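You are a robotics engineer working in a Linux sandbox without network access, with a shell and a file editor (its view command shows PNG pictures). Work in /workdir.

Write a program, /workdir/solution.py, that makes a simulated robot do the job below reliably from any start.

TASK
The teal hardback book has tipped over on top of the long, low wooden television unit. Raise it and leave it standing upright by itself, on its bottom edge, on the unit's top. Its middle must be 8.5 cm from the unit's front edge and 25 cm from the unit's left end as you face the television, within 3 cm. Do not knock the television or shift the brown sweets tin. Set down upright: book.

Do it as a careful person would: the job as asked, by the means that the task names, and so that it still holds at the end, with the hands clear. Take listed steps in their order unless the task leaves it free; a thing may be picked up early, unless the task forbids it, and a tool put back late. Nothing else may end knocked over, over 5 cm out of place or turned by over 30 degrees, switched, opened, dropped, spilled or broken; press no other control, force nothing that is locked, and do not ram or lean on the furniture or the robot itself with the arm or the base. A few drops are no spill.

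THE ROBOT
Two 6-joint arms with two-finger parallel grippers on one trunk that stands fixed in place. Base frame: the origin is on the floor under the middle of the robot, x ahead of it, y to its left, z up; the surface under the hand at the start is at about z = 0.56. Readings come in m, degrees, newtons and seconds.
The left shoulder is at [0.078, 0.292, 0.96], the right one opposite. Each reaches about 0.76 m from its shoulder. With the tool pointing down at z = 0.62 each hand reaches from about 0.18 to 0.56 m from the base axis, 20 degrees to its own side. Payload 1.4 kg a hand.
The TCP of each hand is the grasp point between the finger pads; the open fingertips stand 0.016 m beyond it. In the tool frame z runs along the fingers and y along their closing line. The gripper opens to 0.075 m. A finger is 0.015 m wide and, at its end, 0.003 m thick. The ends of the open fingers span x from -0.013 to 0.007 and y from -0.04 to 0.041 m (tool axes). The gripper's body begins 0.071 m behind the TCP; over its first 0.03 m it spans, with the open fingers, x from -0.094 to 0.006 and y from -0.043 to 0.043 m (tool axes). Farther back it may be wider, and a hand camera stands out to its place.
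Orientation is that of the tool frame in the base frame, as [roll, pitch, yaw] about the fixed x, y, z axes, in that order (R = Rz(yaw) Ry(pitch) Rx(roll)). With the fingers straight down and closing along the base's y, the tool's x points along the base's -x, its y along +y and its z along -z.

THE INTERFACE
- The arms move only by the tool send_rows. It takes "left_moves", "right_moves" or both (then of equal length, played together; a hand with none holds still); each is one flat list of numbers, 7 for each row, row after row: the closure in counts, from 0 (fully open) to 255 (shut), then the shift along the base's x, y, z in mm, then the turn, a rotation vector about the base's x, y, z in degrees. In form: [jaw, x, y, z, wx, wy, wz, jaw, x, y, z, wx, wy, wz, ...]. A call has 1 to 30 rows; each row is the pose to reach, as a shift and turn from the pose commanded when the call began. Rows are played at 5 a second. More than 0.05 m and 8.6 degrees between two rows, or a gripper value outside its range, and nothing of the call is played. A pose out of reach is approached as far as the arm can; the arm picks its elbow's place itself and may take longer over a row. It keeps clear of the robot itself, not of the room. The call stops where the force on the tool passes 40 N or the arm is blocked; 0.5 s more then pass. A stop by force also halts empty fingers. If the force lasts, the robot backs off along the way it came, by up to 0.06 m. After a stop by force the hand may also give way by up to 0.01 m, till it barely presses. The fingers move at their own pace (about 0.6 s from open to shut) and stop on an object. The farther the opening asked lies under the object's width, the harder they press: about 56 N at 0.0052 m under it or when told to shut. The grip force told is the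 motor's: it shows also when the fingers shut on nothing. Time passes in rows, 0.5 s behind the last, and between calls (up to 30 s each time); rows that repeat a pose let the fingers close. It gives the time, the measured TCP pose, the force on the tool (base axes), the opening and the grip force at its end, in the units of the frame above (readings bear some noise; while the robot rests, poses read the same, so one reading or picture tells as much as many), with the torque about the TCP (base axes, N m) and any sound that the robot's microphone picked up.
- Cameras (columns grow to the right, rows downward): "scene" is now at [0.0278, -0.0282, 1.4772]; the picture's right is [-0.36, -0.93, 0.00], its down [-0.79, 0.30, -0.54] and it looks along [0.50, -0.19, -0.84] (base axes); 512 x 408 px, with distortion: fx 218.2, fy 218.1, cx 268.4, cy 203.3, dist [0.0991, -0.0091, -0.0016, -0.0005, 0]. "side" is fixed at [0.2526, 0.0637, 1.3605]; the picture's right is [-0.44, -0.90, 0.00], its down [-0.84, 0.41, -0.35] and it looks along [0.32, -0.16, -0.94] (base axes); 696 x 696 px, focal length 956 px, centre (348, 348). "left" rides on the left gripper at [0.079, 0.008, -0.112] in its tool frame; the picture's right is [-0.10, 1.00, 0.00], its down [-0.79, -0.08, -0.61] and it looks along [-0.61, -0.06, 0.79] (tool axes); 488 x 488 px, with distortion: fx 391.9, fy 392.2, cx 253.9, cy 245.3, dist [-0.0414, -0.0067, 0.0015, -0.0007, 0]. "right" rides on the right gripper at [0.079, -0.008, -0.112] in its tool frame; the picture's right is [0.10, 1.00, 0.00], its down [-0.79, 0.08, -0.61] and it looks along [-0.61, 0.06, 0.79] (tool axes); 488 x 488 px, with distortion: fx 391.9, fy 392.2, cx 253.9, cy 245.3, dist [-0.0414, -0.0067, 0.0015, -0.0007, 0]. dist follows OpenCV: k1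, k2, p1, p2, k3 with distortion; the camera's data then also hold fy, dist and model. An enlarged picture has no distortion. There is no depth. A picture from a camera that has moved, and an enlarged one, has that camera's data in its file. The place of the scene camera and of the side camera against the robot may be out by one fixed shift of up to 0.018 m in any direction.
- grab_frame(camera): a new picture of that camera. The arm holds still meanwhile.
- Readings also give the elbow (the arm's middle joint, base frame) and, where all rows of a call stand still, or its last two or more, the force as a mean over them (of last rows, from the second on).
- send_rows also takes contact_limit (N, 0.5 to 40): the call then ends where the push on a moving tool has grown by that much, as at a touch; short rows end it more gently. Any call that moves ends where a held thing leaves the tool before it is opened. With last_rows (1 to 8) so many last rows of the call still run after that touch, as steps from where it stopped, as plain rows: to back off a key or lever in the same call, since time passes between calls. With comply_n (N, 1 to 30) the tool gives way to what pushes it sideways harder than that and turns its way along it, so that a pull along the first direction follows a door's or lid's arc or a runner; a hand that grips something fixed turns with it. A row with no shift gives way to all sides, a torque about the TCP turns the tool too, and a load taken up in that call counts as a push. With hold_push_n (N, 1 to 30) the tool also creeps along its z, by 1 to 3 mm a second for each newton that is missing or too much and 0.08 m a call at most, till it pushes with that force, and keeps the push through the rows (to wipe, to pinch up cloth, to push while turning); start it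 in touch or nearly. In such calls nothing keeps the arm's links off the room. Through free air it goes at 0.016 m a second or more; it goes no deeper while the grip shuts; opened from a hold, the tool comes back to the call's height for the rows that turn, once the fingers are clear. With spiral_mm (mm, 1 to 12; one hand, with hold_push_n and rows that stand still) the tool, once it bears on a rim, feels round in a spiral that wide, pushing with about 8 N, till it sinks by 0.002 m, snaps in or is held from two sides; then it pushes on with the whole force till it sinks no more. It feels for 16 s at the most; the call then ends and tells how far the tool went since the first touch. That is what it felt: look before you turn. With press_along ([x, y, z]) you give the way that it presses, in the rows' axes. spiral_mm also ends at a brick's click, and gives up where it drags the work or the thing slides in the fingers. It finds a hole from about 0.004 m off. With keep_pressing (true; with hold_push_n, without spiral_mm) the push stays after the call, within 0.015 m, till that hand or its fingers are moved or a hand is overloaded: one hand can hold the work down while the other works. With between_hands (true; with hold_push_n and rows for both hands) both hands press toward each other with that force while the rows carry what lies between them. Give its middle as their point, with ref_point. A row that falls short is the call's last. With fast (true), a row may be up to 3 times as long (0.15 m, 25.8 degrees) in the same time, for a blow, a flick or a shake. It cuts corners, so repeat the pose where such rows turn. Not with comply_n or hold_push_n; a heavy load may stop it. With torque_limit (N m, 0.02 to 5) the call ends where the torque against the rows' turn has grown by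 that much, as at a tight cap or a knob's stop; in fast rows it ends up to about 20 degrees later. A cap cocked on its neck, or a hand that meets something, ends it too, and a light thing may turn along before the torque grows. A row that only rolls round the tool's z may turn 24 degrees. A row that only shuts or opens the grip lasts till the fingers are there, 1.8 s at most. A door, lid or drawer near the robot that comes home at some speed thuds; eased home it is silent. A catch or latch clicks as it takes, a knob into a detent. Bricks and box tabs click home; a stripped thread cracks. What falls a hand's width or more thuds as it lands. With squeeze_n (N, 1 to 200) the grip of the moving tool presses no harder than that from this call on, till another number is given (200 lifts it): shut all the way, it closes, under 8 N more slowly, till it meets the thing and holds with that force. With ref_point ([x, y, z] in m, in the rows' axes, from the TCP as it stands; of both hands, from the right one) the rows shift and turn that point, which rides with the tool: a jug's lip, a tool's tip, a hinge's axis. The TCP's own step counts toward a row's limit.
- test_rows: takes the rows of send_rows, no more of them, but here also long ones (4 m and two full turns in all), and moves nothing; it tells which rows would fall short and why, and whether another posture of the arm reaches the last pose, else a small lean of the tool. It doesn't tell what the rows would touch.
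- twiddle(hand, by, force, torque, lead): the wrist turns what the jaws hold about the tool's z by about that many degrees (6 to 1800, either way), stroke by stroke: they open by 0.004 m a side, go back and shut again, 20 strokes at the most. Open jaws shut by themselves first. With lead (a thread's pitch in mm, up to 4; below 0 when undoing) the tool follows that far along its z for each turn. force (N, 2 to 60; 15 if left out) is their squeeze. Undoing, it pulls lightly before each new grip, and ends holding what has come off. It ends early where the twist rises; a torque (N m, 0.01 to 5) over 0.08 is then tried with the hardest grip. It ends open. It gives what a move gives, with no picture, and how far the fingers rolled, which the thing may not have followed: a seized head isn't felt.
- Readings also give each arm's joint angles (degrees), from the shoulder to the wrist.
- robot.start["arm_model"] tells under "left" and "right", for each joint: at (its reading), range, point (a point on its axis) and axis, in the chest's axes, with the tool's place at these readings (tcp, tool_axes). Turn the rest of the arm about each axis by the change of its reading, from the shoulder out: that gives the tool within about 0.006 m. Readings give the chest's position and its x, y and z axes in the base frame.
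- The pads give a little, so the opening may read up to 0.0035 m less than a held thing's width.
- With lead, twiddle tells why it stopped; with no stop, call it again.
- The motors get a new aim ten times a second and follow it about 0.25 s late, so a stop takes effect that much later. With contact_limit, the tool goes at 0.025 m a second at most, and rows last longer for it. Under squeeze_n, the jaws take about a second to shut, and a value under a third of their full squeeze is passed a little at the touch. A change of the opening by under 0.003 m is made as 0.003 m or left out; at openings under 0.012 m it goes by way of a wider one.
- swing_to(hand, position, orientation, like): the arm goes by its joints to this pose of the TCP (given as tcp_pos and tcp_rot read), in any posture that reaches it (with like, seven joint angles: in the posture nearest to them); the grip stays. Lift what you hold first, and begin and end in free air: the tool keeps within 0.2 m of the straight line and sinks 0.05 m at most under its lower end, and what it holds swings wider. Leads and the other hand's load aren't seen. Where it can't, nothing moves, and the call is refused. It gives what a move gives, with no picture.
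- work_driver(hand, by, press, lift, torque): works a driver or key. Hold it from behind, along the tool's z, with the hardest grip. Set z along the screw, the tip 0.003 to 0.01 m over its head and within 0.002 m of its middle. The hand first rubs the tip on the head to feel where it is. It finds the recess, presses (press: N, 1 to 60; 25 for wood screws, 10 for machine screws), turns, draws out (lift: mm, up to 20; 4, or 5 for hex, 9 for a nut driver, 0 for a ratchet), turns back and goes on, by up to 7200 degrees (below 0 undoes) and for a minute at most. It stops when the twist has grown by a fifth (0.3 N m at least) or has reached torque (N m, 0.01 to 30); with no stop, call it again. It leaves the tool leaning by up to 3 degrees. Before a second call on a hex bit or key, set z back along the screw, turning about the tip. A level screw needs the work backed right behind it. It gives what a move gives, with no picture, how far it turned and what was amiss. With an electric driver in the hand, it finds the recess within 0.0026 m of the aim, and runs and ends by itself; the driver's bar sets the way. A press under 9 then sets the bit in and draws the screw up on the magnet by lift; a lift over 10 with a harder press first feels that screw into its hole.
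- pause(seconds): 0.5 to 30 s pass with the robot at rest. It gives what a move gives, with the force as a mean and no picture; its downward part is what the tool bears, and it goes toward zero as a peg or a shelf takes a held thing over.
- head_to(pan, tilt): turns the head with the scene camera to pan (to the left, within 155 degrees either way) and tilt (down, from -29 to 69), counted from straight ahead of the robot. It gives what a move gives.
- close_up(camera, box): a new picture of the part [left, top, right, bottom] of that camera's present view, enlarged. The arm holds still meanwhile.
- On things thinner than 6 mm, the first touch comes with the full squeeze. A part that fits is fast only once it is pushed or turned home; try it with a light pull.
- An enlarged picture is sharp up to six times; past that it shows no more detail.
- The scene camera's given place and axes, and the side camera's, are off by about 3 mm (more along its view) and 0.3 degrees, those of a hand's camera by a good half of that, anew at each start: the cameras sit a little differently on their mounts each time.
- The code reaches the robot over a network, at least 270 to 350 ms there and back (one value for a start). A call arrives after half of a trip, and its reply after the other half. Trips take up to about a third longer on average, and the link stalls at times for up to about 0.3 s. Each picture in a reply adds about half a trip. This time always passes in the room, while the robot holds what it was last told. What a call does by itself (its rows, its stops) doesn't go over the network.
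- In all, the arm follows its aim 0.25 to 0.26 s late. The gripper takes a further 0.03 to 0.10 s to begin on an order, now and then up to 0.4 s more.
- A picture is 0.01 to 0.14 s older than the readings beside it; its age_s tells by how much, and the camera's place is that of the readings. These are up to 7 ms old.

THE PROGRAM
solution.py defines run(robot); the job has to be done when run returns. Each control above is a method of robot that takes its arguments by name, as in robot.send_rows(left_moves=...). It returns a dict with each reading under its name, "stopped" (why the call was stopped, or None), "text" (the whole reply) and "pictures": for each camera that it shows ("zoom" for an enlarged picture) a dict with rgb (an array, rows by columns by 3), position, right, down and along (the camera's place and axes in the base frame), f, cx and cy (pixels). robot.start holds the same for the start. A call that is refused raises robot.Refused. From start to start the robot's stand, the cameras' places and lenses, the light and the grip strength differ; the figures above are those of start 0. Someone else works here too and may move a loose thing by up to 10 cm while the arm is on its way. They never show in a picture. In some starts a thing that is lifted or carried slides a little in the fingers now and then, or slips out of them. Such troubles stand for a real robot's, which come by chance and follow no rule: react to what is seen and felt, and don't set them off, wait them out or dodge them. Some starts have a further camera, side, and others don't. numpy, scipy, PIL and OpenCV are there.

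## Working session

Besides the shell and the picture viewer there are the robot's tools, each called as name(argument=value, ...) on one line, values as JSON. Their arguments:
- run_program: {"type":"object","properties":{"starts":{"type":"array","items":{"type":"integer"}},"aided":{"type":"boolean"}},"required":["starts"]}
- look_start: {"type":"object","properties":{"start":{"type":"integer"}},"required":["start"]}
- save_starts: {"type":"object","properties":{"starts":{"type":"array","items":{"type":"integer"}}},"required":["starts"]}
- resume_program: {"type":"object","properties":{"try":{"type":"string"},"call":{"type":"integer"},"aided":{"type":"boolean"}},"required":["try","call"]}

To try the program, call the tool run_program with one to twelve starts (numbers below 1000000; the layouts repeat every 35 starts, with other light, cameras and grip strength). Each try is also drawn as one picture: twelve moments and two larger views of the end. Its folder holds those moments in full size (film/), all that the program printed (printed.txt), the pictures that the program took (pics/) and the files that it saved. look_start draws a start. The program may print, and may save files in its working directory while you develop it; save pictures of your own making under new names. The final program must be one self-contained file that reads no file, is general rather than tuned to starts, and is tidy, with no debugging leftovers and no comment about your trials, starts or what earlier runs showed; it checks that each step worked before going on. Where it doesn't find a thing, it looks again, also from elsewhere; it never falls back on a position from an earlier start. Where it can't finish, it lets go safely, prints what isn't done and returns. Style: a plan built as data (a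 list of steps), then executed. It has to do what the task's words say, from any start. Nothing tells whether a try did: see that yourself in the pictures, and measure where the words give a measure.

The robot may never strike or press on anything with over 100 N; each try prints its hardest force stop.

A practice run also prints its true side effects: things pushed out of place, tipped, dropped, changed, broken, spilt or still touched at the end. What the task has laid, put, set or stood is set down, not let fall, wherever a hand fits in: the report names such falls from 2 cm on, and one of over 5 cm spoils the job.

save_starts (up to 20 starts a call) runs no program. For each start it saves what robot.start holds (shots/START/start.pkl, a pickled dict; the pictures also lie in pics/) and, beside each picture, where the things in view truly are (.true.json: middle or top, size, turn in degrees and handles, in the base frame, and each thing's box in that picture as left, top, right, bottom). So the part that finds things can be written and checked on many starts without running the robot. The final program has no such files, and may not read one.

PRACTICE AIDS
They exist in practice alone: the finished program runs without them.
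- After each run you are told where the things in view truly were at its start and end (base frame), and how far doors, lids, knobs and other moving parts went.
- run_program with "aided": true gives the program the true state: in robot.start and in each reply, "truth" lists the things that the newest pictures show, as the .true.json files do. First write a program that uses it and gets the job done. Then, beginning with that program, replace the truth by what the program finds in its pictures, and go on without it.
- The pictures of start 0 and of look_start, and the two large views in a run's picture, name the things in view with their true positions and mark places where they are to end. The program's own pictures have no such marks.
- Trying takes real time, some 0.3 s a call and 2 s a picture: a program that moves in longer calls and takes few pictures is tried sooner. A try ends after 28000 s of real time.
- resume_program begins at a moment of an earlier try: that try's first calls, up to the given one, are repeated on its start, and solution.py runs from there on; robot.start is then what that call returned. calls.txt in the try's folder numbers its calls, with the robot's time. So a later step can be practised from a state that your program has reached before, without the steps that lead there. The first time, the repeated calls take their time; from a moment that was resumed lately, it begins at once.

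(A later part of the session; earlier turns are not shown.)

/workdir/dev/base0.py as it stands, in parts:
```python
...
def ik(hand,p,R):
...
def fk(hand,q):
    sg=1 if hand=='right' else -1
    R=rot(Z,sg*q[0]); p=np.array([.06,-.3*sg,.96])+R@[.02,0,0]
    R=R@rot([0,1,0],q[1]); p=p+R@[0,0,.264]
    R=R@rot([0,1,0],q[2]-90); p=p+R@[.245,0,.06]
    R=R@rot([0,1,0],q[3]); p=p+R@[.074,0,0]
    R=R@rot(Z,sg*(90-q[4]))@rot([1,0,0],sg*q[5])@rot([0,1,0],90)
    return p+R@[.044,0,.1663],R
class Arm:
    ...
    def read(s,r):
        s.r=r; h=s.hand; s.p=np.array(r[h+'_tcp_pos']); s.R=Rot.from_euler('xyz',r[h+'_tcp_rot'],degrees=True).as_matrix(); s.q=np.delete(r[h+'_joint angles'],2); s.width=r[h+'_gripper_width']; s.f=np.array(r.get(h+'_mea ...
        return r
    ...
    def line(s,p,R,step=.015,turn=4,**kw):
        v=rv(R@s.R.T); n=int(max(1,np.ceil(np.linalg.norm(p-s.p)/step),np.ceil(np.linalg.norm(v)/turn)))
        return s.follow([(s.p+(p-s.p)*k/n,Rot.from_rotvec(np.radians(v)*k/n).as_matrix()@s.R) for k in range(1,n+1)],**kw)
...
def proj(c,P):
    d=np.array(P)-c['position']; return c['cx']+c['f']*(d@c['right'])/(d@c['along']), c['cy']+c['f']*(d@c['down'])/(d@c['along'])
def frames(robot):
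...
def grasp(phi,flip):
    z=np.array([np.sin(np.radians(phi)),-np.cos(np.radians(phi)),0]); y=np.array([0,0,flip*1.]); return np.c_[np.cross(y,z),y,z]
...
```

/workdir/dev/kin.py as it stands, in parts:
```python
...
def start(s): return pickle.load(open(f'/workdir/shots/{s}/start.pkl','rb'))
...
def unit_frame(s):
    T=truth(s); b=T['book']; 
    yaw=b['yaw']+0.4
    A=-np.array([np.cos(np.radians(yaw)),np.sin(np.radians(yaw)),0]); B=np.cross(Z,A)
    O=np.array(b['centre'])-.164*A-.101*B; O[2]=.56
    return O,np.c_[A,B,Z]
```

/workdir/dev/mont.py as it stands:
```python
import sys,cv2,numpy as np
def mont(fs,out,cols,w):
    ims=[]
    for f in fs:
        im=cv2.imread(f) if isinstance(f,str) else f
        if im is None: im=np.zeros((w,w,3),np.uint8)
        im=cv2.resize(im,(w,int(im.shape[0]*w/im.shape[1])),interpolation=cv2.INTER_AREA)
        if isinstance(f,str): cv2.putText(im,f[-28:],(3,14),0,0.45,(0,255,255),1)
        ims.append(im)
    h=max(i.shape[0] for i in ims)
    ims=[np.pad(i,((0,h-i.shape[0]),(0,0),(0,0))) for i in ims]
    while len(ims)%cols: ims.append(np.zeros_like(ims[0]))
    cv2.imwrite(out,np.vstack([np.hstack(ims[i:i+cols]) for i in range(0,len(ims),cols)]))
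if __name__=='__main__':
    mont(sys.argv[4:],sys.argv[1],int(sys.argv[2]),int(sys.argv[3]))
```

View /workdir/dev/m1.png

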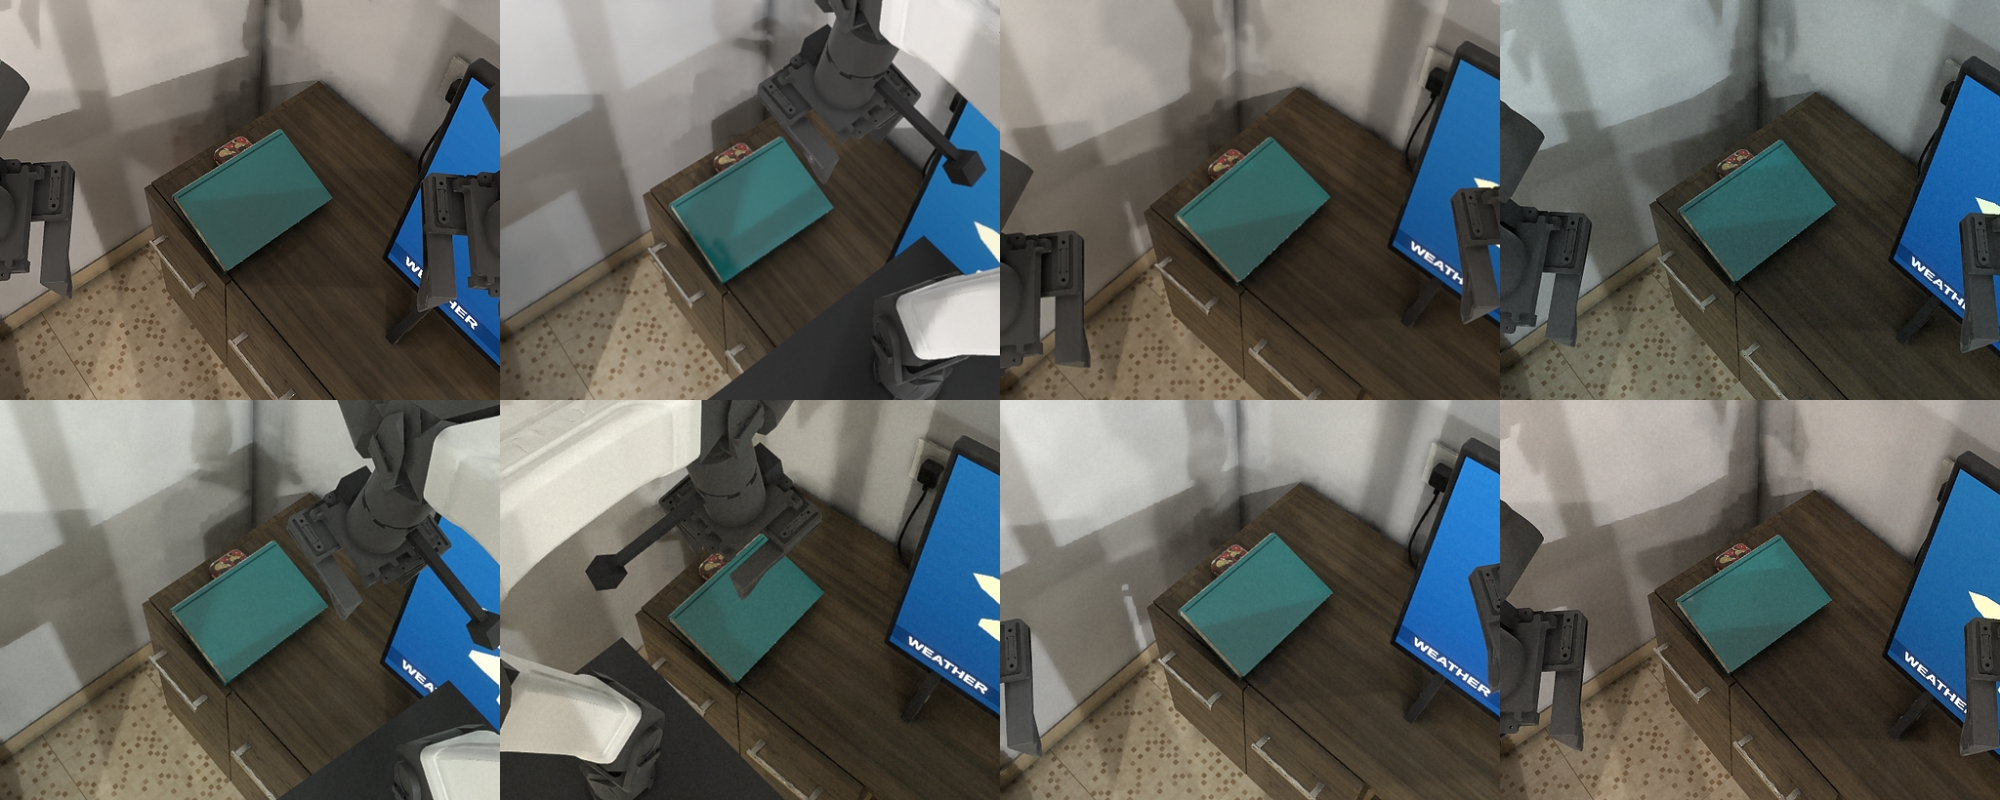

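```bash
cd /workdir/dev; cat > p0_head.py <<'E'
"""Stand the fallen teal book upright at its place on the television unit.

Frames: a pose is a 4 x 4 matrix in the base frame.  The book's own axes are x from spine to
fore-edge, y from bottom to top and z out of the front cover.  The unit's frame has its origin
at the front left corner of the top, x along the front edge and y towards the wall.
"""
import itertools

import cv2
import numpy as np
from scipy.optimize import least_squares, minimize
from scipy.spatial.transform import Rotation

GOAL = np.array([0.25, 0.085])            # the book's middle, from the left end and the front edge
TOLERANCE = 0.03
TOP_HEIGHT = 0.56                         # rough height of the unit's top
HALF = np.array([0.08, 0.1175, 0.016])    # half the book's width, height and thickness
BOARD, SQUARE, ROUND = 0.0025, 0.003, 0.004   # cover thickness, its lap over the pages, the spine's bulge
CORNERS = HALF * np.array(list(itertools.product((-1, 1), repeat=3)))
X, Y, Z = np.eye(3)


class Trouble(Exception):
    """A step did not work."""


# ---------------------------------------------------------------- geometry

def unit(v):
    return np.asarray(v, float) / np.linalg.norm(v)


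def turn(vector):
    """Rotation matrix of a rotation vector in degrees."""
    return Rotation.from_rotvec(vector, degrees=True).as_matrix()


def turn_of(matrix):
    return Rotation.from_matrix(matrix[:3, :3]).as_rotvec(degrees=True)


def angle(a, b):
    return np.degrees(np.arccos(np.clip(unit(a) @ unit(b), -1, 1)))


def pose(rotation=np.eye(3), position=(0, 0, 0)):
    result = np.eye(4)
    result[:3, :3], result[:3, 3] = rotation, position
    return result


def inverse(T):
    return pose(T[:3, :3].T, -T[:3, :3].T @ T[:3, 3])


def carry(T, points):
    return np.asarray(points) @ T[:3, :3].T + T[:3, 3]


def nudged(T, shift=(0, 0, 0), spin=(0, 0, 0)):
    """The pose shifted, and turned about its own origin, in the base's axes."""
    return pose(turn(spin) @ T[:3, :3], T[:3, 3] + shift)


def gap(A, B):
    """The shift and the turn that take pose A to pose B."""
    return B[:3, 3] - A[:3, 3], turn_of(B[:3, :3] @ A[:3, :3].T)


def apart(A, B):
    return tuple(np.linalg.norm(part) for part in gap(A, B))


E
cat > p1_vision.py <<'E'
# ---------------------------------------------------------------- pictures

class View:
    """A picture without distortion and colour cast, and the camera that took it."""

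    def __init__(self, picture, gains):
        self.position = np.array(picture["position"], float)
        self.axes = np.array([picture["right"], picture["down"], picture["along"]], float)
        self.f, self.centre = picture["f"], np.array([picture["cx"], picture["cy"]], float)
        rgb = np.ascontiguousarray(picture["rgb"])
        if "dist" in picture:
            K = np.array([[self.f, 0, self.centre[0]], [0, self.f, self.centre[1]], [0, 0, 1]])
            rgb = cv2.undistort(rgb, K, np.array(picture["dist"], float))
        self.rgb = rgb.astype(np.float32) * np.float32(gains)
        self.smooth = cv2.GaussianBlur(self.rgb, (0, 0), 0.9)
        self.r, self.g, self.b = np.log(self.smooth + 6).transpose(2, 0, 1)

    def project(self, points):
        local = (np.asarray(points) - self.position) @ self.axes.T
        return self.centre + self.f * local[..., :2] / np.maximum(local[..., 2:], 0.01)

    def rays(self, pixels):
        flat = (np.asarray(pixels, float) - self.centre) / self.f
        return np.concatenate([flat, np.ones_like(flat[..., :1])], -1) @ self.axes

    def at_height(self, pixels, z):
        rays = self.rays(pixels)
        return self.position + rays * (z - self.position[2]) / np.minimum(rays[..., 2:], -0.05)

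    def sample(self, image, points):
        """The picture's values where the points show; nan outside it."""
        uv = self.project(points).astype(np.float32)
        return cv2.remap(image.astype(np.float32), uv[..., 0], uv[..., 1], cv2.INTER_LINEAR,
                         borderMode=cv2.BORDER_CONSTANT, borderValue=(np.nan,) * 4)

    def teal(self):
        ramp = lambda value, low, high: np.clip((value - low) / (high - low), 0, 1)
        return (ramp(np.minimum(self.g, self.b + 0.05) - self.r, 0.05, 0.27)
                * ramp(self.b - self.g, 0.32, 0.16))

    def wood(self):
        return (self.r - self.b > 0.24) & (self.r - self.g > 0.06)

    def blue(self):
        return (self.b - self.g > 0.3) & (self.b - self.r > 0.7)


def grey_gains(rgb):
    """Colour gains that make the commonest nearly grey shade in the picture grey."""
    small = cv2.blur(np.ascontiguousarray(rgb).astype(np.float32), (5, 5))[::3, ::3].reshape(-1, 3)
    small = np.log(small[(small.min(1) > 18) & (small.max(1) < 245)])
    tint = small[:, [0, 2]] - small[:, [1]]
    cast = np.zeros(2)
    for reach in (0.25, 0.15, 0.1, 0.07):
        near = np.linalg.norm(tint - cast, axis=1) < reach
        if near.sum() > 30:
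            cast = np.median(tint[near], axis=0)
    return np.exp([-cast[0], 0, -cast[1]])


def blobs(mask, least):
    """The mask's connected parts of at least so many pixels, the largest first."""
    count, labels, stats, _ = cv2.connectedComponentsWithStats(mask.astype(np.uint8))
    order = 1 + np.argsort(-stats[1:, cv2.CC_STAT_AREA])
    return [labels == i for i in order if stats[i, cv2.CC_STAT_AREA] >= least]


def pixels_of(mask):
    return np.argwhere(mask)[:, ::-1].astype(float)


def outline(score, mask, most):
    """Points on the mask's outer border, where the score passes a half, and their outward normals."""
    borders, _ = cv2.findContours(mask.astype(np.uint8), cv2.RETR_EXTERNAL, cv2.CHAIN_APPROX_NONE)
    points = np.concatenate(borders)[:, 0]
    height, width = mask.shape
    points = points[(points > 2).all(1) & (points < [width - 3, height - 3]).all(1)]
    points = points[::len(points) // most + 1]
    soft = cv2.GaussianBlur(score.astype(np.float32), (0, 0), 1.2)
    slope = np.stack(np.gradient(soft)[::-1], -1)[points[:, 1], points[:, 0]]
    steep = np.linalg.norm(slope, axis=1)
    points, normals = points[steep > 0.04], -slope[steep > 0.04] / steep[steep > 0.04, None]
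    return points + 0.5 * normals, normals


# ---------------------------------------------------------------- finding the book

def teal_edges(eye):
    """Where teal ends on the book, seen from the eye (book's axes): (end, end, a teal point)."""
    w, h, t = HALF
    hinge = ROUND - w
    sides = [(np.array([hinge, h]), np.array([w, h]), np.array([0, 1.])),
             (np.array([hinge, -h]), np.array([w, -h]), np.array([0, -1.])),
             (np.array([w, -h]), np.array([w, h]), np.array([1., 0]))]
    edges = []

    def add(a, b, z, inward):
        edges.append([[*a, z], [*b, z], np.array([*(a + b) / 2, z]) + 0.002 * np.array(inward)])

    for s in (1, -1):
        cover_seen = s * eye[2] > t
        for a, b, out in sides:
            side_seen = (eye[:2] - a) @ out > 0
            if cover_seen and side_seen:
                add(a, b, s * (t - BOARD), (0, 0, s))
            elif cover_seen:
                add(a, b, s * t, (*-out, 0))
            elif side_seen:
                add(a, b, s * t, (0, 0, -s))
                add(a - SQUARE * out, b - SQUARE * out, s * (t - BOARD), (0, 0, s))
    arc = np.array([[hinge + 0.01, t], [hinge, t], [-w, 0.35 * t], [-w, -0.35 * t], [hinge, -t], [hinge + 0.01, -t]])
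    facets = [(a, b, unit([b[1] - a[1], a[0] - b[0]])) for a, b in zip(arc, arc[1:])]
    seen = [(eye[[0, 2]] - a) @ out > 0 for a, _, out in facets]
    for i in range(4):
        if seen[i] != seen[i + 1]:
            x, z = arc[i + 1]
            inside = arc[i] if seen[i] else arc[i + 2]
            edges.append([[x, -h, z], [x, h, z], [inside[0], 0, inside[1]]])
    for (a, b, out), facet_seen in zip(facets[1:4], seen[1:4]):
        for s in (1, -1):
            if facet_seen or s * eye[1] > h:
                middle = (a + b) / 2
                inside = [middle[0], s * (h - 0.002), middle[1]] if facet_seen else [middle[0] + 0.002, s * h, middle[1]]
                edges.append([[a[0], s * h, a[1]], [b[0], s * h, b[1]], inside])
    return np.array(edges)


class BookPicture:
    """The teal outline in one view, to which the book's pose is fitted."""

    def __init__(self, view, most=420):
        self.view = view
        score = view.teal()
        parts = blobs(score > 0.5, 25)
        self.mask = np.any(parts, axis=0) if parts else np.zeros(score.shape, bool)
        self.points, self.normals = outline(score, self.mask, most) if parts else (np.zeros((0, 2)),) * 2

    def lines(self, book, edges):
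        a, b, inside = self.view.project(carry(book, edges)).transpose(1, 0, 2)
        length = np.linalg.norm(b - a, axis=1) + 1e-6
        along = (b - a) / length[:, None]
        out = along[:, ::-1] * [1, -1]
        out *= np.where(((inside - a) * out).sum(1) > 0, -1, 1)[:, None]
        return a, along, length, out

    def match(self, book):
        """For each outline point the nearest edge that faces its way, and how far off it is."""
        edges = teal_edges(carry(inverse(book), self.view.position))
        a, along, length, out = self.lines(book, edges)
        offset = self.points[:, None] - a
        run = (offset * along).sum(2)
        distance = np.hypot((offset * out).sum(2), run - np.clip(run, 0, length))
        distance[self.normals @ out.T < 0.7] = 1e3
        return edges, distance.argmin(1), distance.min(1)

    def misfit(self, book, edges, nearest):
        a, along, length, out = (part[nearest] for part in self.lines(book, edges))
        run = ((self.points - a) * along).sum(1)
        return np.stack([((self.points - a) * out).sum(1), 0.5 * (run - np.clip(run, 0, length))])

    def fit(self, guess, prior, reach):
        """Fit the pose, starting with matches up to `reach` metres off; prior(pose) gives more residuals."""
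        book = guess
        scale = max(reach * self.view.f / np.linalg.norm(guess[:3, 3] - self.view.position), 1.5)
        steps = np.diag([1e-4] * 3 + [0.02] * 3)
        for scale in [*np.geomspace(scale, 1.2, 14), 1.2, 1.2, 1.2]:
            edges, nearest, distance = self.match(book)
            weight = 0.5 / scale / (1 + (distance / scale) ** 2)

            def residuals(T):
                return np.concatenate([(self.misfit(T, edges, nearest) * weight).ravel(), prior(T)])

            now = residuals(book)
            J = np.array([residuals(nudged(book, s[:3], s[3:])) - now for s in steps]).T
            damping = np.diag(np.diag(steps) / np.repeat([0.05, 15], 3)) ** 2
            change = -steps @ np.linalg.solve(J.T @ J + damping, J.T @ now)
            book = nudged(book, change[:3], change[3:])
        return book

    def silhouette(self, book):
        mask = np.zeros(self.mask.shape, np.uint8)
        corners = np.clip(self.view.project(carry(book, CORNERS)), -5000, 5000)
        cv2.fillConvexPoly(mask, cv2.convexHull(np.round(corners).astype(np.int32)), 1)
        return mask

    def support(self, book):
        """The share of the outline on the model's edges, and of the teal inside the model."""
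        inside = cv2.dilate(self.silhouette(book), np.ones((5, 5), np.uint8)) > 0
        return (self.match(book)[2] < 2).mean(), (inside & self.mask).sum() / self.mask.sum()


def near(guess, shift, spin):
    """A prior that keeps a pose near the guess."""
    def prior(T):
        moved, turned = gap(guess, T)
        return np.concatenate([moved / shift, turned / spin])
    return prior


def lowest(book):
    return carry(book, CORNERS)[:, 2].min()


def resting(height, slack):
    """A prior that keeps the book's lowest corner on the top."""
    return lambda T: np.array([(lowest(T) - height) / slack])


E
cat > viz.py <<'E'
import cv2,numpy as np
def draw(bp,book,lib,k=1,extra=()):
    im=np.ascontiguousarray(np.clip(255*(bp.view.rgb[...,::-1]/255)**.7,0,255).astype(np.uint8))
    im=cv2.resize(im,None,fx=k,fy=k,interpolation=cv2.INTER_CUBIC)
    P=lambda p:tuple(np.clip(np.round(((p+.5)*k-.5)*16),-1e6,1e6).astype(int))
    if book is not None:
        edges,n,d=bp.match(book)
        for e in bp.view.project(lib['carry'](book,edges)): cv2.line(im,P(e[0]),P(e[1]),(0,255,255),1,cv2.LINE_AA,4)
        for p,x in zip(bp.points,d): cv2.circle(im,P(p),14,(0,255,0) if x<2 else (0,0,255),-1,cv2.LINE_AA,4)
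    for a,b in extra: cv2.line(im,P(bp.view.project(a)),P(bp.view.project(b)),(255,0,255),1,cv2.LINE_AA,4)
    return im
E
cat > t4.py <<'E'
exec(open('p0_head.py').read()+open('p1_vision.py').read())
import pickle,time
from viz import draw
from mont import mont
import kin
np.set_printoptions(precision=4,suppress=True,linewidth=200)
th=np.radians(18.5); w=np.array([np.cos(th),0,-np.sin(th)]); h=np.array([0,-1.,0]); BK=pose(np.c_[w,h,np.cross(w,h)],[.164,.101,.04])
ims=[]
for s in (0,3,5,8,17,24,28,29):
    d=pickle.load(open(f'../runs/006_start{s}/survey.pkl','rb'))
    O,U=kin.unit_frame(s); true=pose(U,O)@BK
    g=grey_gains(d['scene']['rgb'])
    for name in ('near','wide'):
        bp=BookPicture(View(d[name],g)); t0=time.time()
        b=bp.fit(nudged(true,[.02,-.02,0],[5,5,10]),resting(.56,.012),.04)
        sh,sp=gap(true,b); print(s,name,g.round(2),(U.T@sh*1000).round(1),(U.T@sp).round(2),np.round(bp.support(b),2),round(lowest(b),4),round(time.time()-t0,2))
        if name=='near' and s in (0,8,24): ims.append(draw(bp,b,globals()))
L=pickle.load(open('../runs/005_start1/log.pkl','rb')); O,U=kin.unit_frame(1); true=pose(U,O)@BK
for l in L[:3]:
    g=grey_gains(l['hand']['rgb'][-110:]); bp=BookPicture(View(l['hand'],g)); b=bp.fit(true,near(true,.02,5),.03)
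    sh,sp=gap(true,b); print(l['tag'],g.round(2),(U.T@sh*1000).round(1),(U.T@sp).round(2),np.round(bp.support(b),2)); ims.append(draw(bp,b,globals()))
mont(ims,'m1.png',3,600)
E
python3 t4.py
```

```text
0 near [0.95 1.   1.05] [-1.7  4.1 -0.5] [-0.72 -0.03 -0.03] [0.99 1.  ] 0.5575 0.02
0 wide [0.95 1.   1.05] [-3.3 10.7 -2.1] [-5.52  0.97  2.27] [1. 1.] 0.545 0.02
3 near [0.99 1.   1.01] [11.6 -7.6 -3.3] [-0.17  0.21 -0.55] [0.98 1.  ] 0.5555 0.02
3 wide [0.99 1.   1.01] [12.9 -3.7 -0.2] [-5.22  0.51  1.62] [0.72 0.98] 0.548 0.01
5 near [0.96 1.   1.06] [12.2 -0.5 -5.6] [ 0.01 -0.09 -0.97] [0.94 1.  ] 0.5539 0.02
5 wide [0.96 1.   1.06] [15.3  3.4  0.8] [-6.02  0.46  1.76] [0.9 1. ] 0.5475 0.02
8 near [1.07 1.   1.01] [22.8 -3.5  1.5] [-0.39  0.07 -0.12] [0.98 1.  ] 0.5601 0.02
8 wide [1.07 1.   1.01] [22.4  2.7  1.8] [-5.43  0.88  2.33] [0.97 1.  ] 0.5492 0.02
17 near [1.02 1.   1.04] [ 10.5 -12.2  -5.7] [-0.56 -0.01  0.72] [0.97 1.  ] 0.5526 0.02
17 wide [1.02 1.   1.04] [ 9.3 -5.9 -6.7] [-5.23  0.98  3.03] [0.95 1.  ] 0.5409 0.02
24 near [0.98 1.   1.08] [  2.7 -10.2  -2.5] [ 0.2  -0.18 -1.09] [0.76 1.  ] 0.5568 0.02
24 wide [0.98 1.   1.08] [ 5.6 -6.9  4.5] [-5.65  1.31  1.71] [0.59 0.99] 0.5509 0.01
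28 near [1.   1.   1.03] [10.2  5.6 -2.7] [ 0.13 -0.3  -0.03] [0.97 1.  ] 0.5568 0.02
28 wide [1.   1.   1.03] [12.4  9.9  2.4] [-5.8   0.47  2.6 ] [1. 1.] 0.5495 0.02
29 near [0.96 1.   1.04] [10.4 -2.1  7.7] [-0.49  0.32 -0.21] [0.96 1.  ] 0.5657 0.02
29 wide [0.96 1.   1.04] [7.6 6.  4.2] [-4.95  1.65  2.18] [0.83 0.99] 0.5516 0.01
hi [0.94 1.   1.13] [  2.    0.3 -14. ] [-3.36 -1.79 -0.53] [0.9 1. ]
pre [0.96 1.   1.09] [ 1.1  8.8 -2.5] [ 3.33 -1.87 -3.1 ] [0.77 0.39]
in [0.96 1.   1.09] [-1.6 13.5 -5.7] [ 1.6  -1.68 -1.17] [0.48 0.39]
```

View /workdir/dev/m1.png

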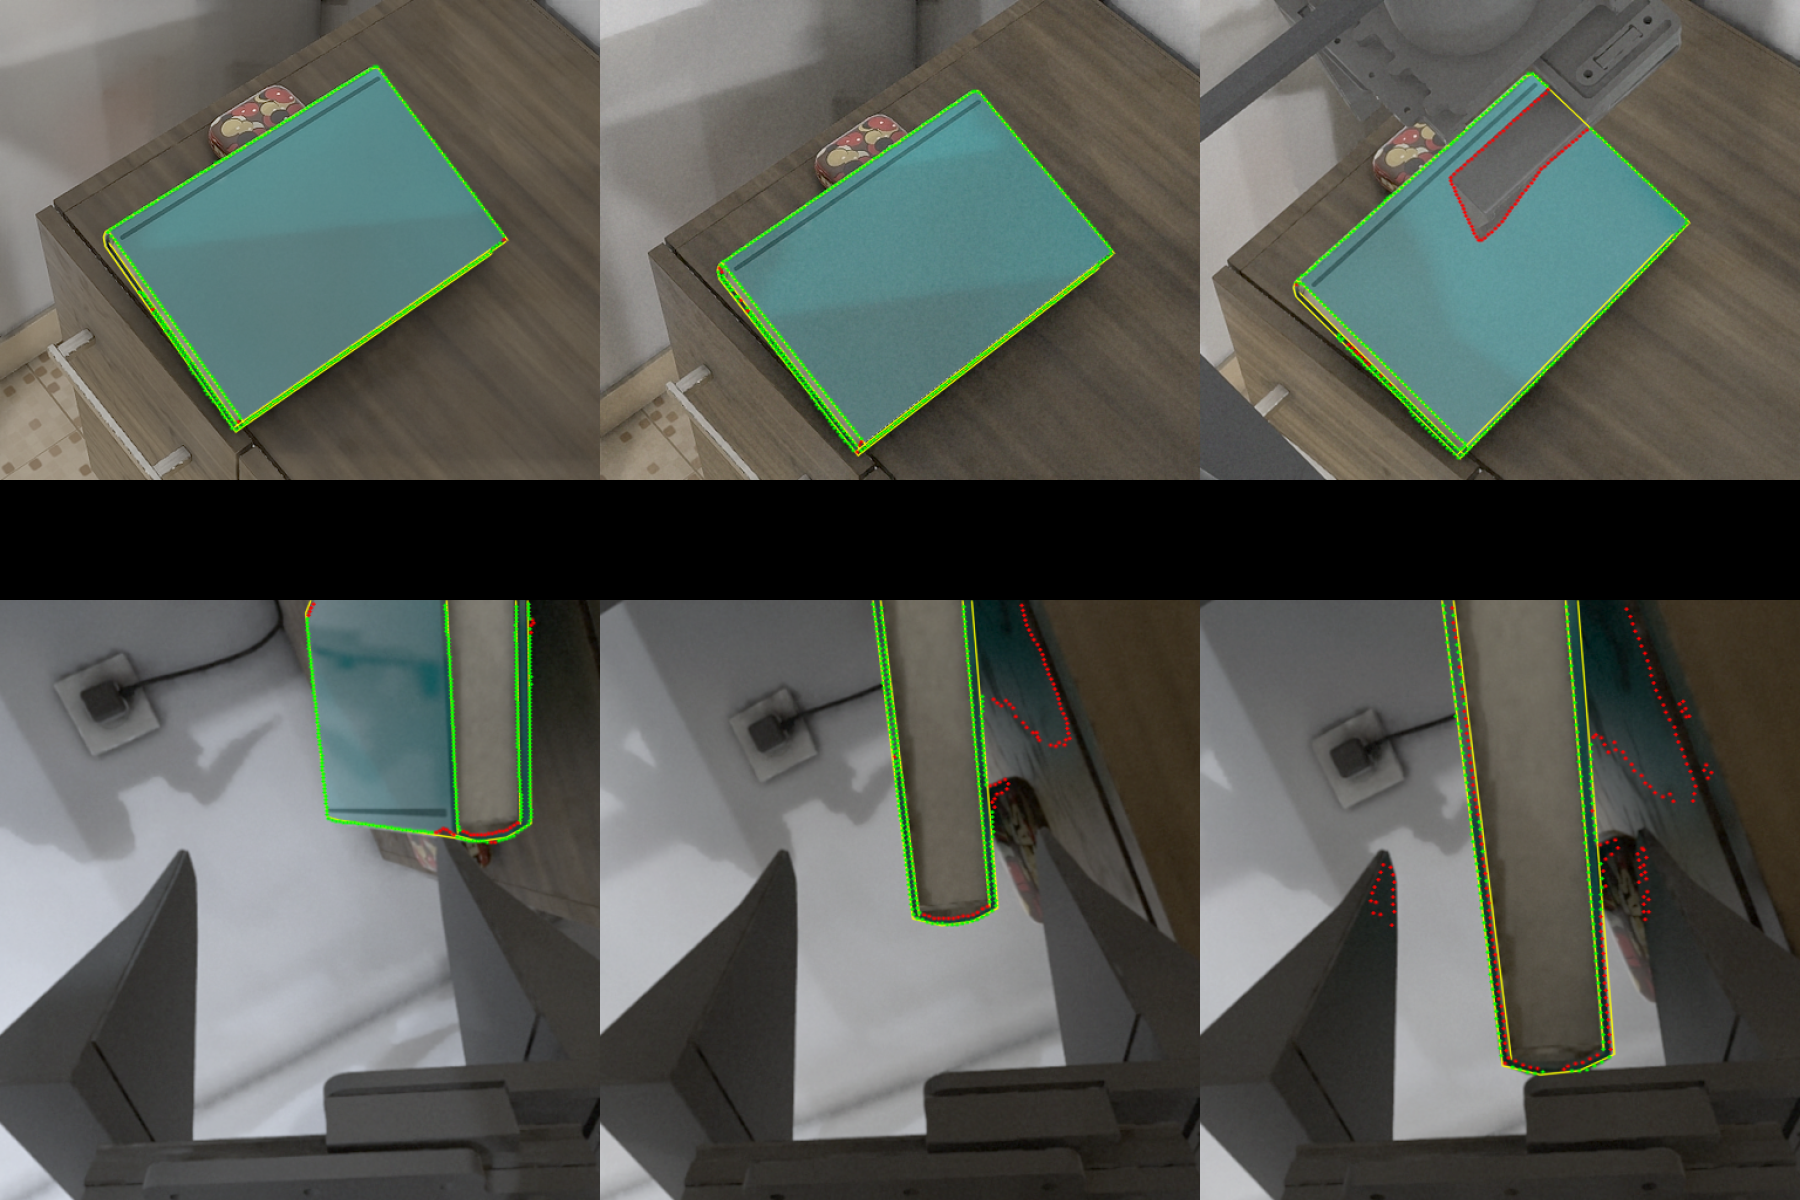

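```bash
cd /workdir/dev; cat > t5.py <<'E'
exec(open('p0_head.py').read()+open('p1_vision.py').read())
import pickle,time
from mont import mont
import kin
np.set_printoptions(precision=4,suppress=True,linewidth=200)
th=np.radians(18.5); w=np.array([np.cos(th),0,-np.sin(th)]); h=np.array([0,-1.,0]); BK=pose(np.c_[w,h,np.cross(w,h)],[.164,.101,.04])
ims=[]
for s in (3,0):
    d=pickle.load(open(f'../runs/006_start{s}/survey.pkl','rb'))
    O,U=kin.unit_frame(s); T=pose(U,O); true=T@BK
    g=grey_gains(d['scene']['rgb'])
    bp=BookPicture(View(d['near'],g)); b=bp.fit(true,resting(.56,.012),.04)
    T=b@inverse(BK); T=pose(U if s==0 else turn([0,0,-.4])@U,T[:3,3])
    v=View(d['wide'],g)
    A,B=np.meshgrid(np.arange(-.1,.55,.001),np.arange(.5,-.1,-.001))
    im=v.sample(v.rgb,carry(T,np.stack([A,B,0*A],-1)))
    im=np.ascontiguousarray((255*(np.nan_to_num(im)[...,::-1]/255).clip(0,1)**.6).astype(np.uint8))
    for x in np.arange(0,.55,.1):
        for y in np.arange(0,.5,.1): cv2.drawMarker(im,(int(round((x+.1)*1000)),int(round((.5-y)*1000))),(0,255,255),cv2.MARKER_CROSS,9)
    ims.append(im)
    if s==0:
        for name,px,z in (('skirt',[(0,335),(145,250)],0),('tv',[(397,262),(483,60)],None)):
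            if z is not None: print(name,carry(inverse(T),v.at_height(px,z)))
mont(ims,'m1.png',2,800)
E
python3 t5.py
```

```text
skirt [[-0.2219 -0.4051 -0.5607]
 [-0.2015  0.0152 -0.5607]]
```

View /workdir/dev/m1.png

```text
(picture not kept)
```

```bash
cd /workdir/dev; cat > p2_room.py <<'E'
def starting_poses(picture, height):
    """Rough poses of a book that rests on the top where the teal shows: lying, propped or standing."""
    spot = pixels_of(blobs(picture.mask, 1)[0]).mean(0)
    stances = [turn(lean * Y) for lean in (0, 20, -20)] + [turn(90 * X), turn(90 * Y)]
    for stance, yaw in itertools.product(stances, range(0, 180, 20)):
        rotation = turn(yaw * Z) @ stance
        yield pose(rotation, picture.view.at_height(spot, height - lowest(pose(rotation))))


def polish(picture, book, prior):
    """The best fit from starts round about this one: the covers' thin edges leave false fits close by."""
    tries = [book] + [nudged(book, spin=4 * sign * axis) for sign in (1, -1) for axis in book[:3, :3].T]
    fits = [picture.fit(guess, prior, 0.006) for guess in tries]
    return min(fits, key=lambda T: picture.cost(T) + (prior(T) ** 2).sum())


def find_book(picture, height, slack):
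    """The pose of the resting book, up to which way round it is."""
    prior = resting(height, slack)
    fits = [picture.fit(guess, prior, 0.05) for guess in starting_poses(picture, height)]
    fits.sort(key=lambda T: picture.cost(T) + (prior(T) ** 2).sum())
    return polish(picture, fits[0], prior)


def face(view, book, xs, ys, side):
    """The picture laid flat on one of the covers: (brightness, teal), by rows of y and columns of x."""
    x, y = np.meshgrid(xs, ys)
    points = carry(book, np.stack([x, y, np.full_like(x, side * HALF[2])], -1))
    return view.sample(view.g, points), view.sample(view.teal(), points)


def right_way_round(view, book):
    """Turn the fit so that it has the hinge's groove at the spine and any printing on the front cover."""
    side = np.sign(carry(inverse(book), view.position)[2])
    xs, ys = np.arange(-74, 75) / 1000, np.linspace(-0.1, 0.1, 60)
    shade, teal = face(view, book, xs, ys, side)
    profile = np.nan_to_num(np.nanmedian(np.where(teal > 0.5, shade, np.nan), axis=0))
    groove = np.minimum(np.roll(profile, 4), np.roll(profile, -4)) - profile
    if groove[-18:-4].max() > groove[4:18].max():
        book = book @ pose(turn(180 * Z))
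    printed = np.nanmean((teal < 0.5) & (shade > np.nanmedian(shade) + 0.25)) > 0.02
    if printed != (side > 0):
        book = book @ pose(turn(180 * X))
    return book


# ---------------------------------------------------------------- finding the furniture

def densest(values, width):
    """The middle of the window of this width that holds most values, and which values those are."""
    if len(values) == 0:
        return 0.0, np.zeros(0, bool)
    ordered = np.sort(values)
    first = np.argmax(np.searchsorted(ordered, ordered + width) - np.arange(len(ordered)))
    inside = (values >= ordered[first]) & (values < ordered[first] + width)
    return values[inside].mean(), inside


def find_unit(view, height, spot):
    """The unit's frame and depth, from its outline against the walls and the seam at its front edge."""
    tint = cv2.GaussianBlur(view.r - view.b, (0, 0), 1.2)
    wood = view.wood() & (view.g < np.percentile(view.g, 75))
    parts = blobs(cv2.morphologyEx(wood.astype(np.uint8), cv2.MORPH_OPEN, np.ones((3, 3))), 1500)
    if not parts:
        raise Trouble("no wooden top is in view")
    pixels, normals = outline(wood, np.any(parts, axis=0), 4000)
    beyond = np.clip(np.round(pixels + 5 * normals).astype(int), 0, np.array(wood.shape[::-1]) - 1)
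    against_wall = np.abs(tint[beyond[:, 1], beyond[:, 0]]) < 0.2
    pixels, normals = pixels[against_wall], normals[against_wall]
    points = view.at_height(pixels, height)[:, :2] - spot[:2]
    tangents = view.at_height(pixels + normals[:, ::-1] * [1, -1], height)[:, :2] - spot[:2] - points
    outward = tangents[:, ::-1] * [-1, 1] / np.linalg.norm(tangents, axis=1)[:, None]
    eye = view.position[:2] - spot[:2]

    def sides(yaw):
        along, inward = turn(yaw * Z)[:2, :2].T
        found = []
        for out in (-along, inward):
            facing = (outward @ out > 0.8) & (points @ out > 0)
            offset, inside = densest(points[facing] @ out, 0.006)
            found.append((offset, points[facing][inside]))
        return found, np.sqrt(len(found[0][1]) * len(found[1][1])) * (eye @ inward < 0)

    yaw = max(np.arange(0, 360, 0.5), key=lambda yaw: sides(yaw)[1])
    (end, on_end), (back, on_back) = sides(yaw)[0]
    if len(on_end) < 50 or len(on_back) < 30:
        raise Trouble("the unit's left end and back edge don't show")
    frame = pose(turn(yaw * Z), [*spot[:2], height]) @ pose(position=[-end, back, 0])

    xs, ys = np.meshgrid(np.arange(0.01, 0.5, 0.002), np.arange(-0.7, -0.25, 0.001))
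    best = (0, None)
    for slant in np.arange(-2, 2.1, 0.25):
        tilted = frame @ pose(turn(slant * Z))
        grid = carry(tilted, np.stack([xs, ys, 0 * xs], -1))
        shade, wooden = view.sample(view.g, grid), view.sample(wood, grid) > 0.5
        seam = np.minimum(np.roll(shade, 5, 0), np.roll(shade, -5, 0)) - shade
        seam = np.where(np.roll(wooden, 5, 0) & np.roll(wooden, -5, 0), np.clip(np.nan_to_num(seam), 0, 0.3), 0).sum(1)
        if seam.max() > best[0]:
            best = (seam.max(), carry(tilted, [0.2, ys[seam.argmax(), 0], 0]), slant)
    if best[0] < 7:
        raise Trouble("the unit's front edge doesn't show")
    frame = frame @ pose(turn(best[2] / 2 * Z))
    end = np.median(carry(inverse(frame), np.c_[on_end + spot[:2], np.full(len(on_end), height)])[:, 0])
    depth = -carry(inverse(frame), best[1])[1]
    return frame @ pose(position=[end, -depth, 0]), depth


def find_television(view, frame):
    """The lower left corner of the television's screen, in the unit's frame."""
    parts = blobs(view.blue(), 150)
    if not parts:
        raise Trouble("the television isn't in view")
    pixels = pixels_of(np.any(parts, axis=0))
    front = np.percentile(carry(inverse(frame), view.at_height(pixels, frame[2, 3] + SCREEN_FOOT))[:, 1], 0.3)
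    eye, rays = carry(inverse(frame), view.position), view.rays(pixels) @ frame[:3, :3]
    rays = rays[rays[:, 1] > 0.05]
    return np.array([np.percentile(eye[0] + rays[:, 0] * (front - eye[1]) / rays[:, 1], 0.3), front])


def find_tin(view, frame, depth):
    """The corners of a box round what shows of the tin's red lid, in the unit's frame; None if it is hidden."""
    red = cv2.morphologyEx((view.r - view.g > 0.55).astype(np.uint8), cv2.MORPH_CLOSE, np.ones((9, 9)))
    points = carry(inverse(frame), view.at_height(pixels_of(red), frame[2, 3] + TIN[2]))[:, :2]
    points = points[(points > -0.02).all(1) & (points < [0.6, depth]).all(1)]
    if len(points) < 25:
        return None
    points = points[np.linalg.norm(points - np.median(points, axis=0), axis=1) < 0.09]
    return np.percentile(points, [1, 99], axis=0) + [[-0.004], [0.004]]


E
python3 - <<'E'
s=open('p0_head.py').read()
s=s.replace("CORNERS = ","TIN = np.array([0.1, 0.075, 0.035])       # the tin's size\nSCREEN_FOOT = 0.07                        # how high above the top the television's picture begins\nCORNERS = ")
open('p0_head.py','w').write(s)
s=open('p1_vision.py').read()
s=s.replace('''    def support(self, book):''','''    def cost(self, book):
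        """Grows with the outline's distance from the model, and where the model hides wood that shows."""
        inside = cv2.erode(self.silhouette(book), np.ones((7, 7), np.uint8)) > 0
        return 0.25 * np.log1p(np.minimum(self.match(book)[2], 12) ** 2).sum() + 300 * (
            inside & self.dark_wood).sum() / self.mask.sum()

    def support(self, book):''')
s=s.replace('''        self.points, self.normals = outline''','''        self.dark_wood = view.wood() & (view.g < np.median(view.g[view.wood()]) + 0.2)
        self.points, self.normals = outline''')
open('p1_vision.py','w').write(s)
E
cat > t6.py <<'E'
exec(open('p0_head.py').read()+open('p1_vision.py').read()+open('p2_room.py').read())
import pickle,time,kin
np.set_printoptions(precision=3,suppress=True,linewidth=200)
th=np.radians(18.5); w=np.array([np.cos(th),0,-np.sin(th)]); h=np.array([0,-1.,0]); BK=pose(np.c_[w,h,np.cross(w,h)],[.164,.101,.04])
for s in (0,3,5,8,17,24,28,29):
    d=pickle.load(open(f'../runs/006_start{s}/survey.pkl','rb'))
    O,U=kin.unit_frame(s); true=pose(U,O)@BK
    g=grey_gains(d['scene']['rgb']); t0=time.time()
    bp=BookPicture(View(d['near'],g)); b=find_book(bp,.56,.012); b=polish(bp,right_way_round(bp.view,b),resting(.56,.012))
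    sh,sp=gap(true,b); print(s,(U.T@sh*1000).round(1),(U.T@sp).round(2),np.round(bp.support(b),2),round(lowest(b),4),round(time.time()-t0,2),end=' | ')
    v=View(d['wide'],g)
    try:
        F,depth=find_unit(v,lowest(b),b[:3,3]); bb=inverse(F)@b
        print('book',bb[:3,3],round(np.degrees(np.arctan2(bb[0,1],-bb[1,1])),1),'depth %.3f'%depth,'tv',find_television(v,F),'tin',find_tin(bp.view,F,depth).ravel())
    except Trouble as e: print(e)
d=kin.start(1); v=View(d['pictures']['scene'],np.ones(3))
c=d['pictures']['scene']; K=np.array([[c['f'],0,c['cx']],[0,c['f'],c['cy']],[0,0,1]])
px=cv2.undistortPoints(np.array([[[87,352.]],[[466,385]],[[230,253]],[[270,335]]]),K,c['dist'],P=K)[:,0]
print('plate',v.at_height(px,.9))
exec(open('base0.py').read())
L={l['tag']:l for l in pickle.load(open('../runs/005_start1/log.pkl','rb'))}
qc=ik('left',L['shut']['p']+[0,0,.075],L['shut']['R'])[0]; qm=L['lift']['q']; print(qc-qm)
G=grasp(27,1); com=G.T@-np.array([-.03,.0925,0]); zf=lambda q:(lambda p,R:(p+R@com)[2])(*fk('left',q))
tau=np.array([(zf(qm+.01*e)-zf(qm))/np.radians(.01)*7 for e in np.eye(6)]); print(tau,tau/np.radians(qc-qm))
E
python3 t6.py 2>&1 | grep -v -i warn
```

```text
0 [-1.7  4.1 -0.5] [-0.72 -0.03 -0.03] [0.99 1.  ] 0.5575 0.95 | the unit's left end and back edge don't show
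3 [11.6 -7.6 -3.3] [-0.17  0.21 -0.55] [0.98 1.  ] 0.5555 0.98 | the unit's left end and back edge don't show
5 [12.  -0.3 -5.9] [ 0.04 -0.09 -0.98] [0.94 1.  ] 0.5535 0.9 | the unit's left end and back edge don't show
8 [22.9 -3.6  1.6] [-0.41  0.04 -0.11] [0.98 1.  ] 0.5602 0.97 | the unit's left end and back edge don't show
17 [ 10.5 -12.2  -5.7] [-0.56 -0.01  0.72] [0.97 1.  ] 0.5526 0.92 | the unit's front edge doesn't show
24 [  2.7 -10.2  -2.5] [ 0.2  -0.18 -1.09] [0.76 1.  ] 0.5567 0.99 | the unit's left end and back edge don't show
28 [10.2  5.6 -2.7] [ 0.13 -0.3  -0.03] [0.97 1.  ] 0.5568 0.93 | the unit's left end and back edge don't show
29 [10.6 -2.2  7.9] [-0.52  0.28 -0.2 ] [0.96 1.  ] 0.5659 0.97 | the unit's left end and back edge don't show
plate [[-0.07   0.387  0.9  ]
 [-0.071 -0.397  0.9  ]
 [ 0.15   0.119  0.9  ]
 [-0.028 -0.003  0.9  ]]
[-0.107 -3.729  0.305 -3.331 -4.012  0.238]
[ 0.    -3.285 -1.437 -0.84  -1.013  0.193] [  -0.      50.469 -269.567   14.453   14.472   46.301]
```

```bash
cd /workdir/dev; sed -i 's/outward = tangents\[:, ::-1\] \* \[-1, 1\]/outward = tangents[:, ::-1] * [1, -1]/' p2_room.py; python3 t6.py 2>&1 | grep -v -i warn | head -8 | cut -d'|' -f2
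```

```text
 book [0.165 0.111 0.042] -0.0 depth 0.420 tv [0.395 0.196] tin [0.035 0.115 0.069 0.188]
 book [0.089 0.112 0.041] -0.3 depth 0.421 tv [0.301 0.234] tin [-0.019  0.115 -0.005  0.188]
 book [0.165 0.112 0.041] -0.5 depth 0.422 tv [0.397 0.195] tin [0.035 0.111 0.07  0.189]
 book [0.164 0.112 0.041] -0.2 depth 0.422 tv [0.392 0.195] tin [0.035 0.116 0.068 0.189]
 the unit's left end and back edge don't show
 book [0.165 0.113 0.041] -0.8 depth 0.423 tv [0.396 0.194] tin [0.034 0.116 0.07  0.165]
 book [0.164 0.112 0.04 ] -0.4 depth 0.423 tv [0.394 0.195] tin [0.035 0.111 0.07  0.188]
 book [0.166 0.111 0.042] 0.1 depth 0.421 tv [0.394 0.194] tin [0.036 0.14  0.068 0.188]
```

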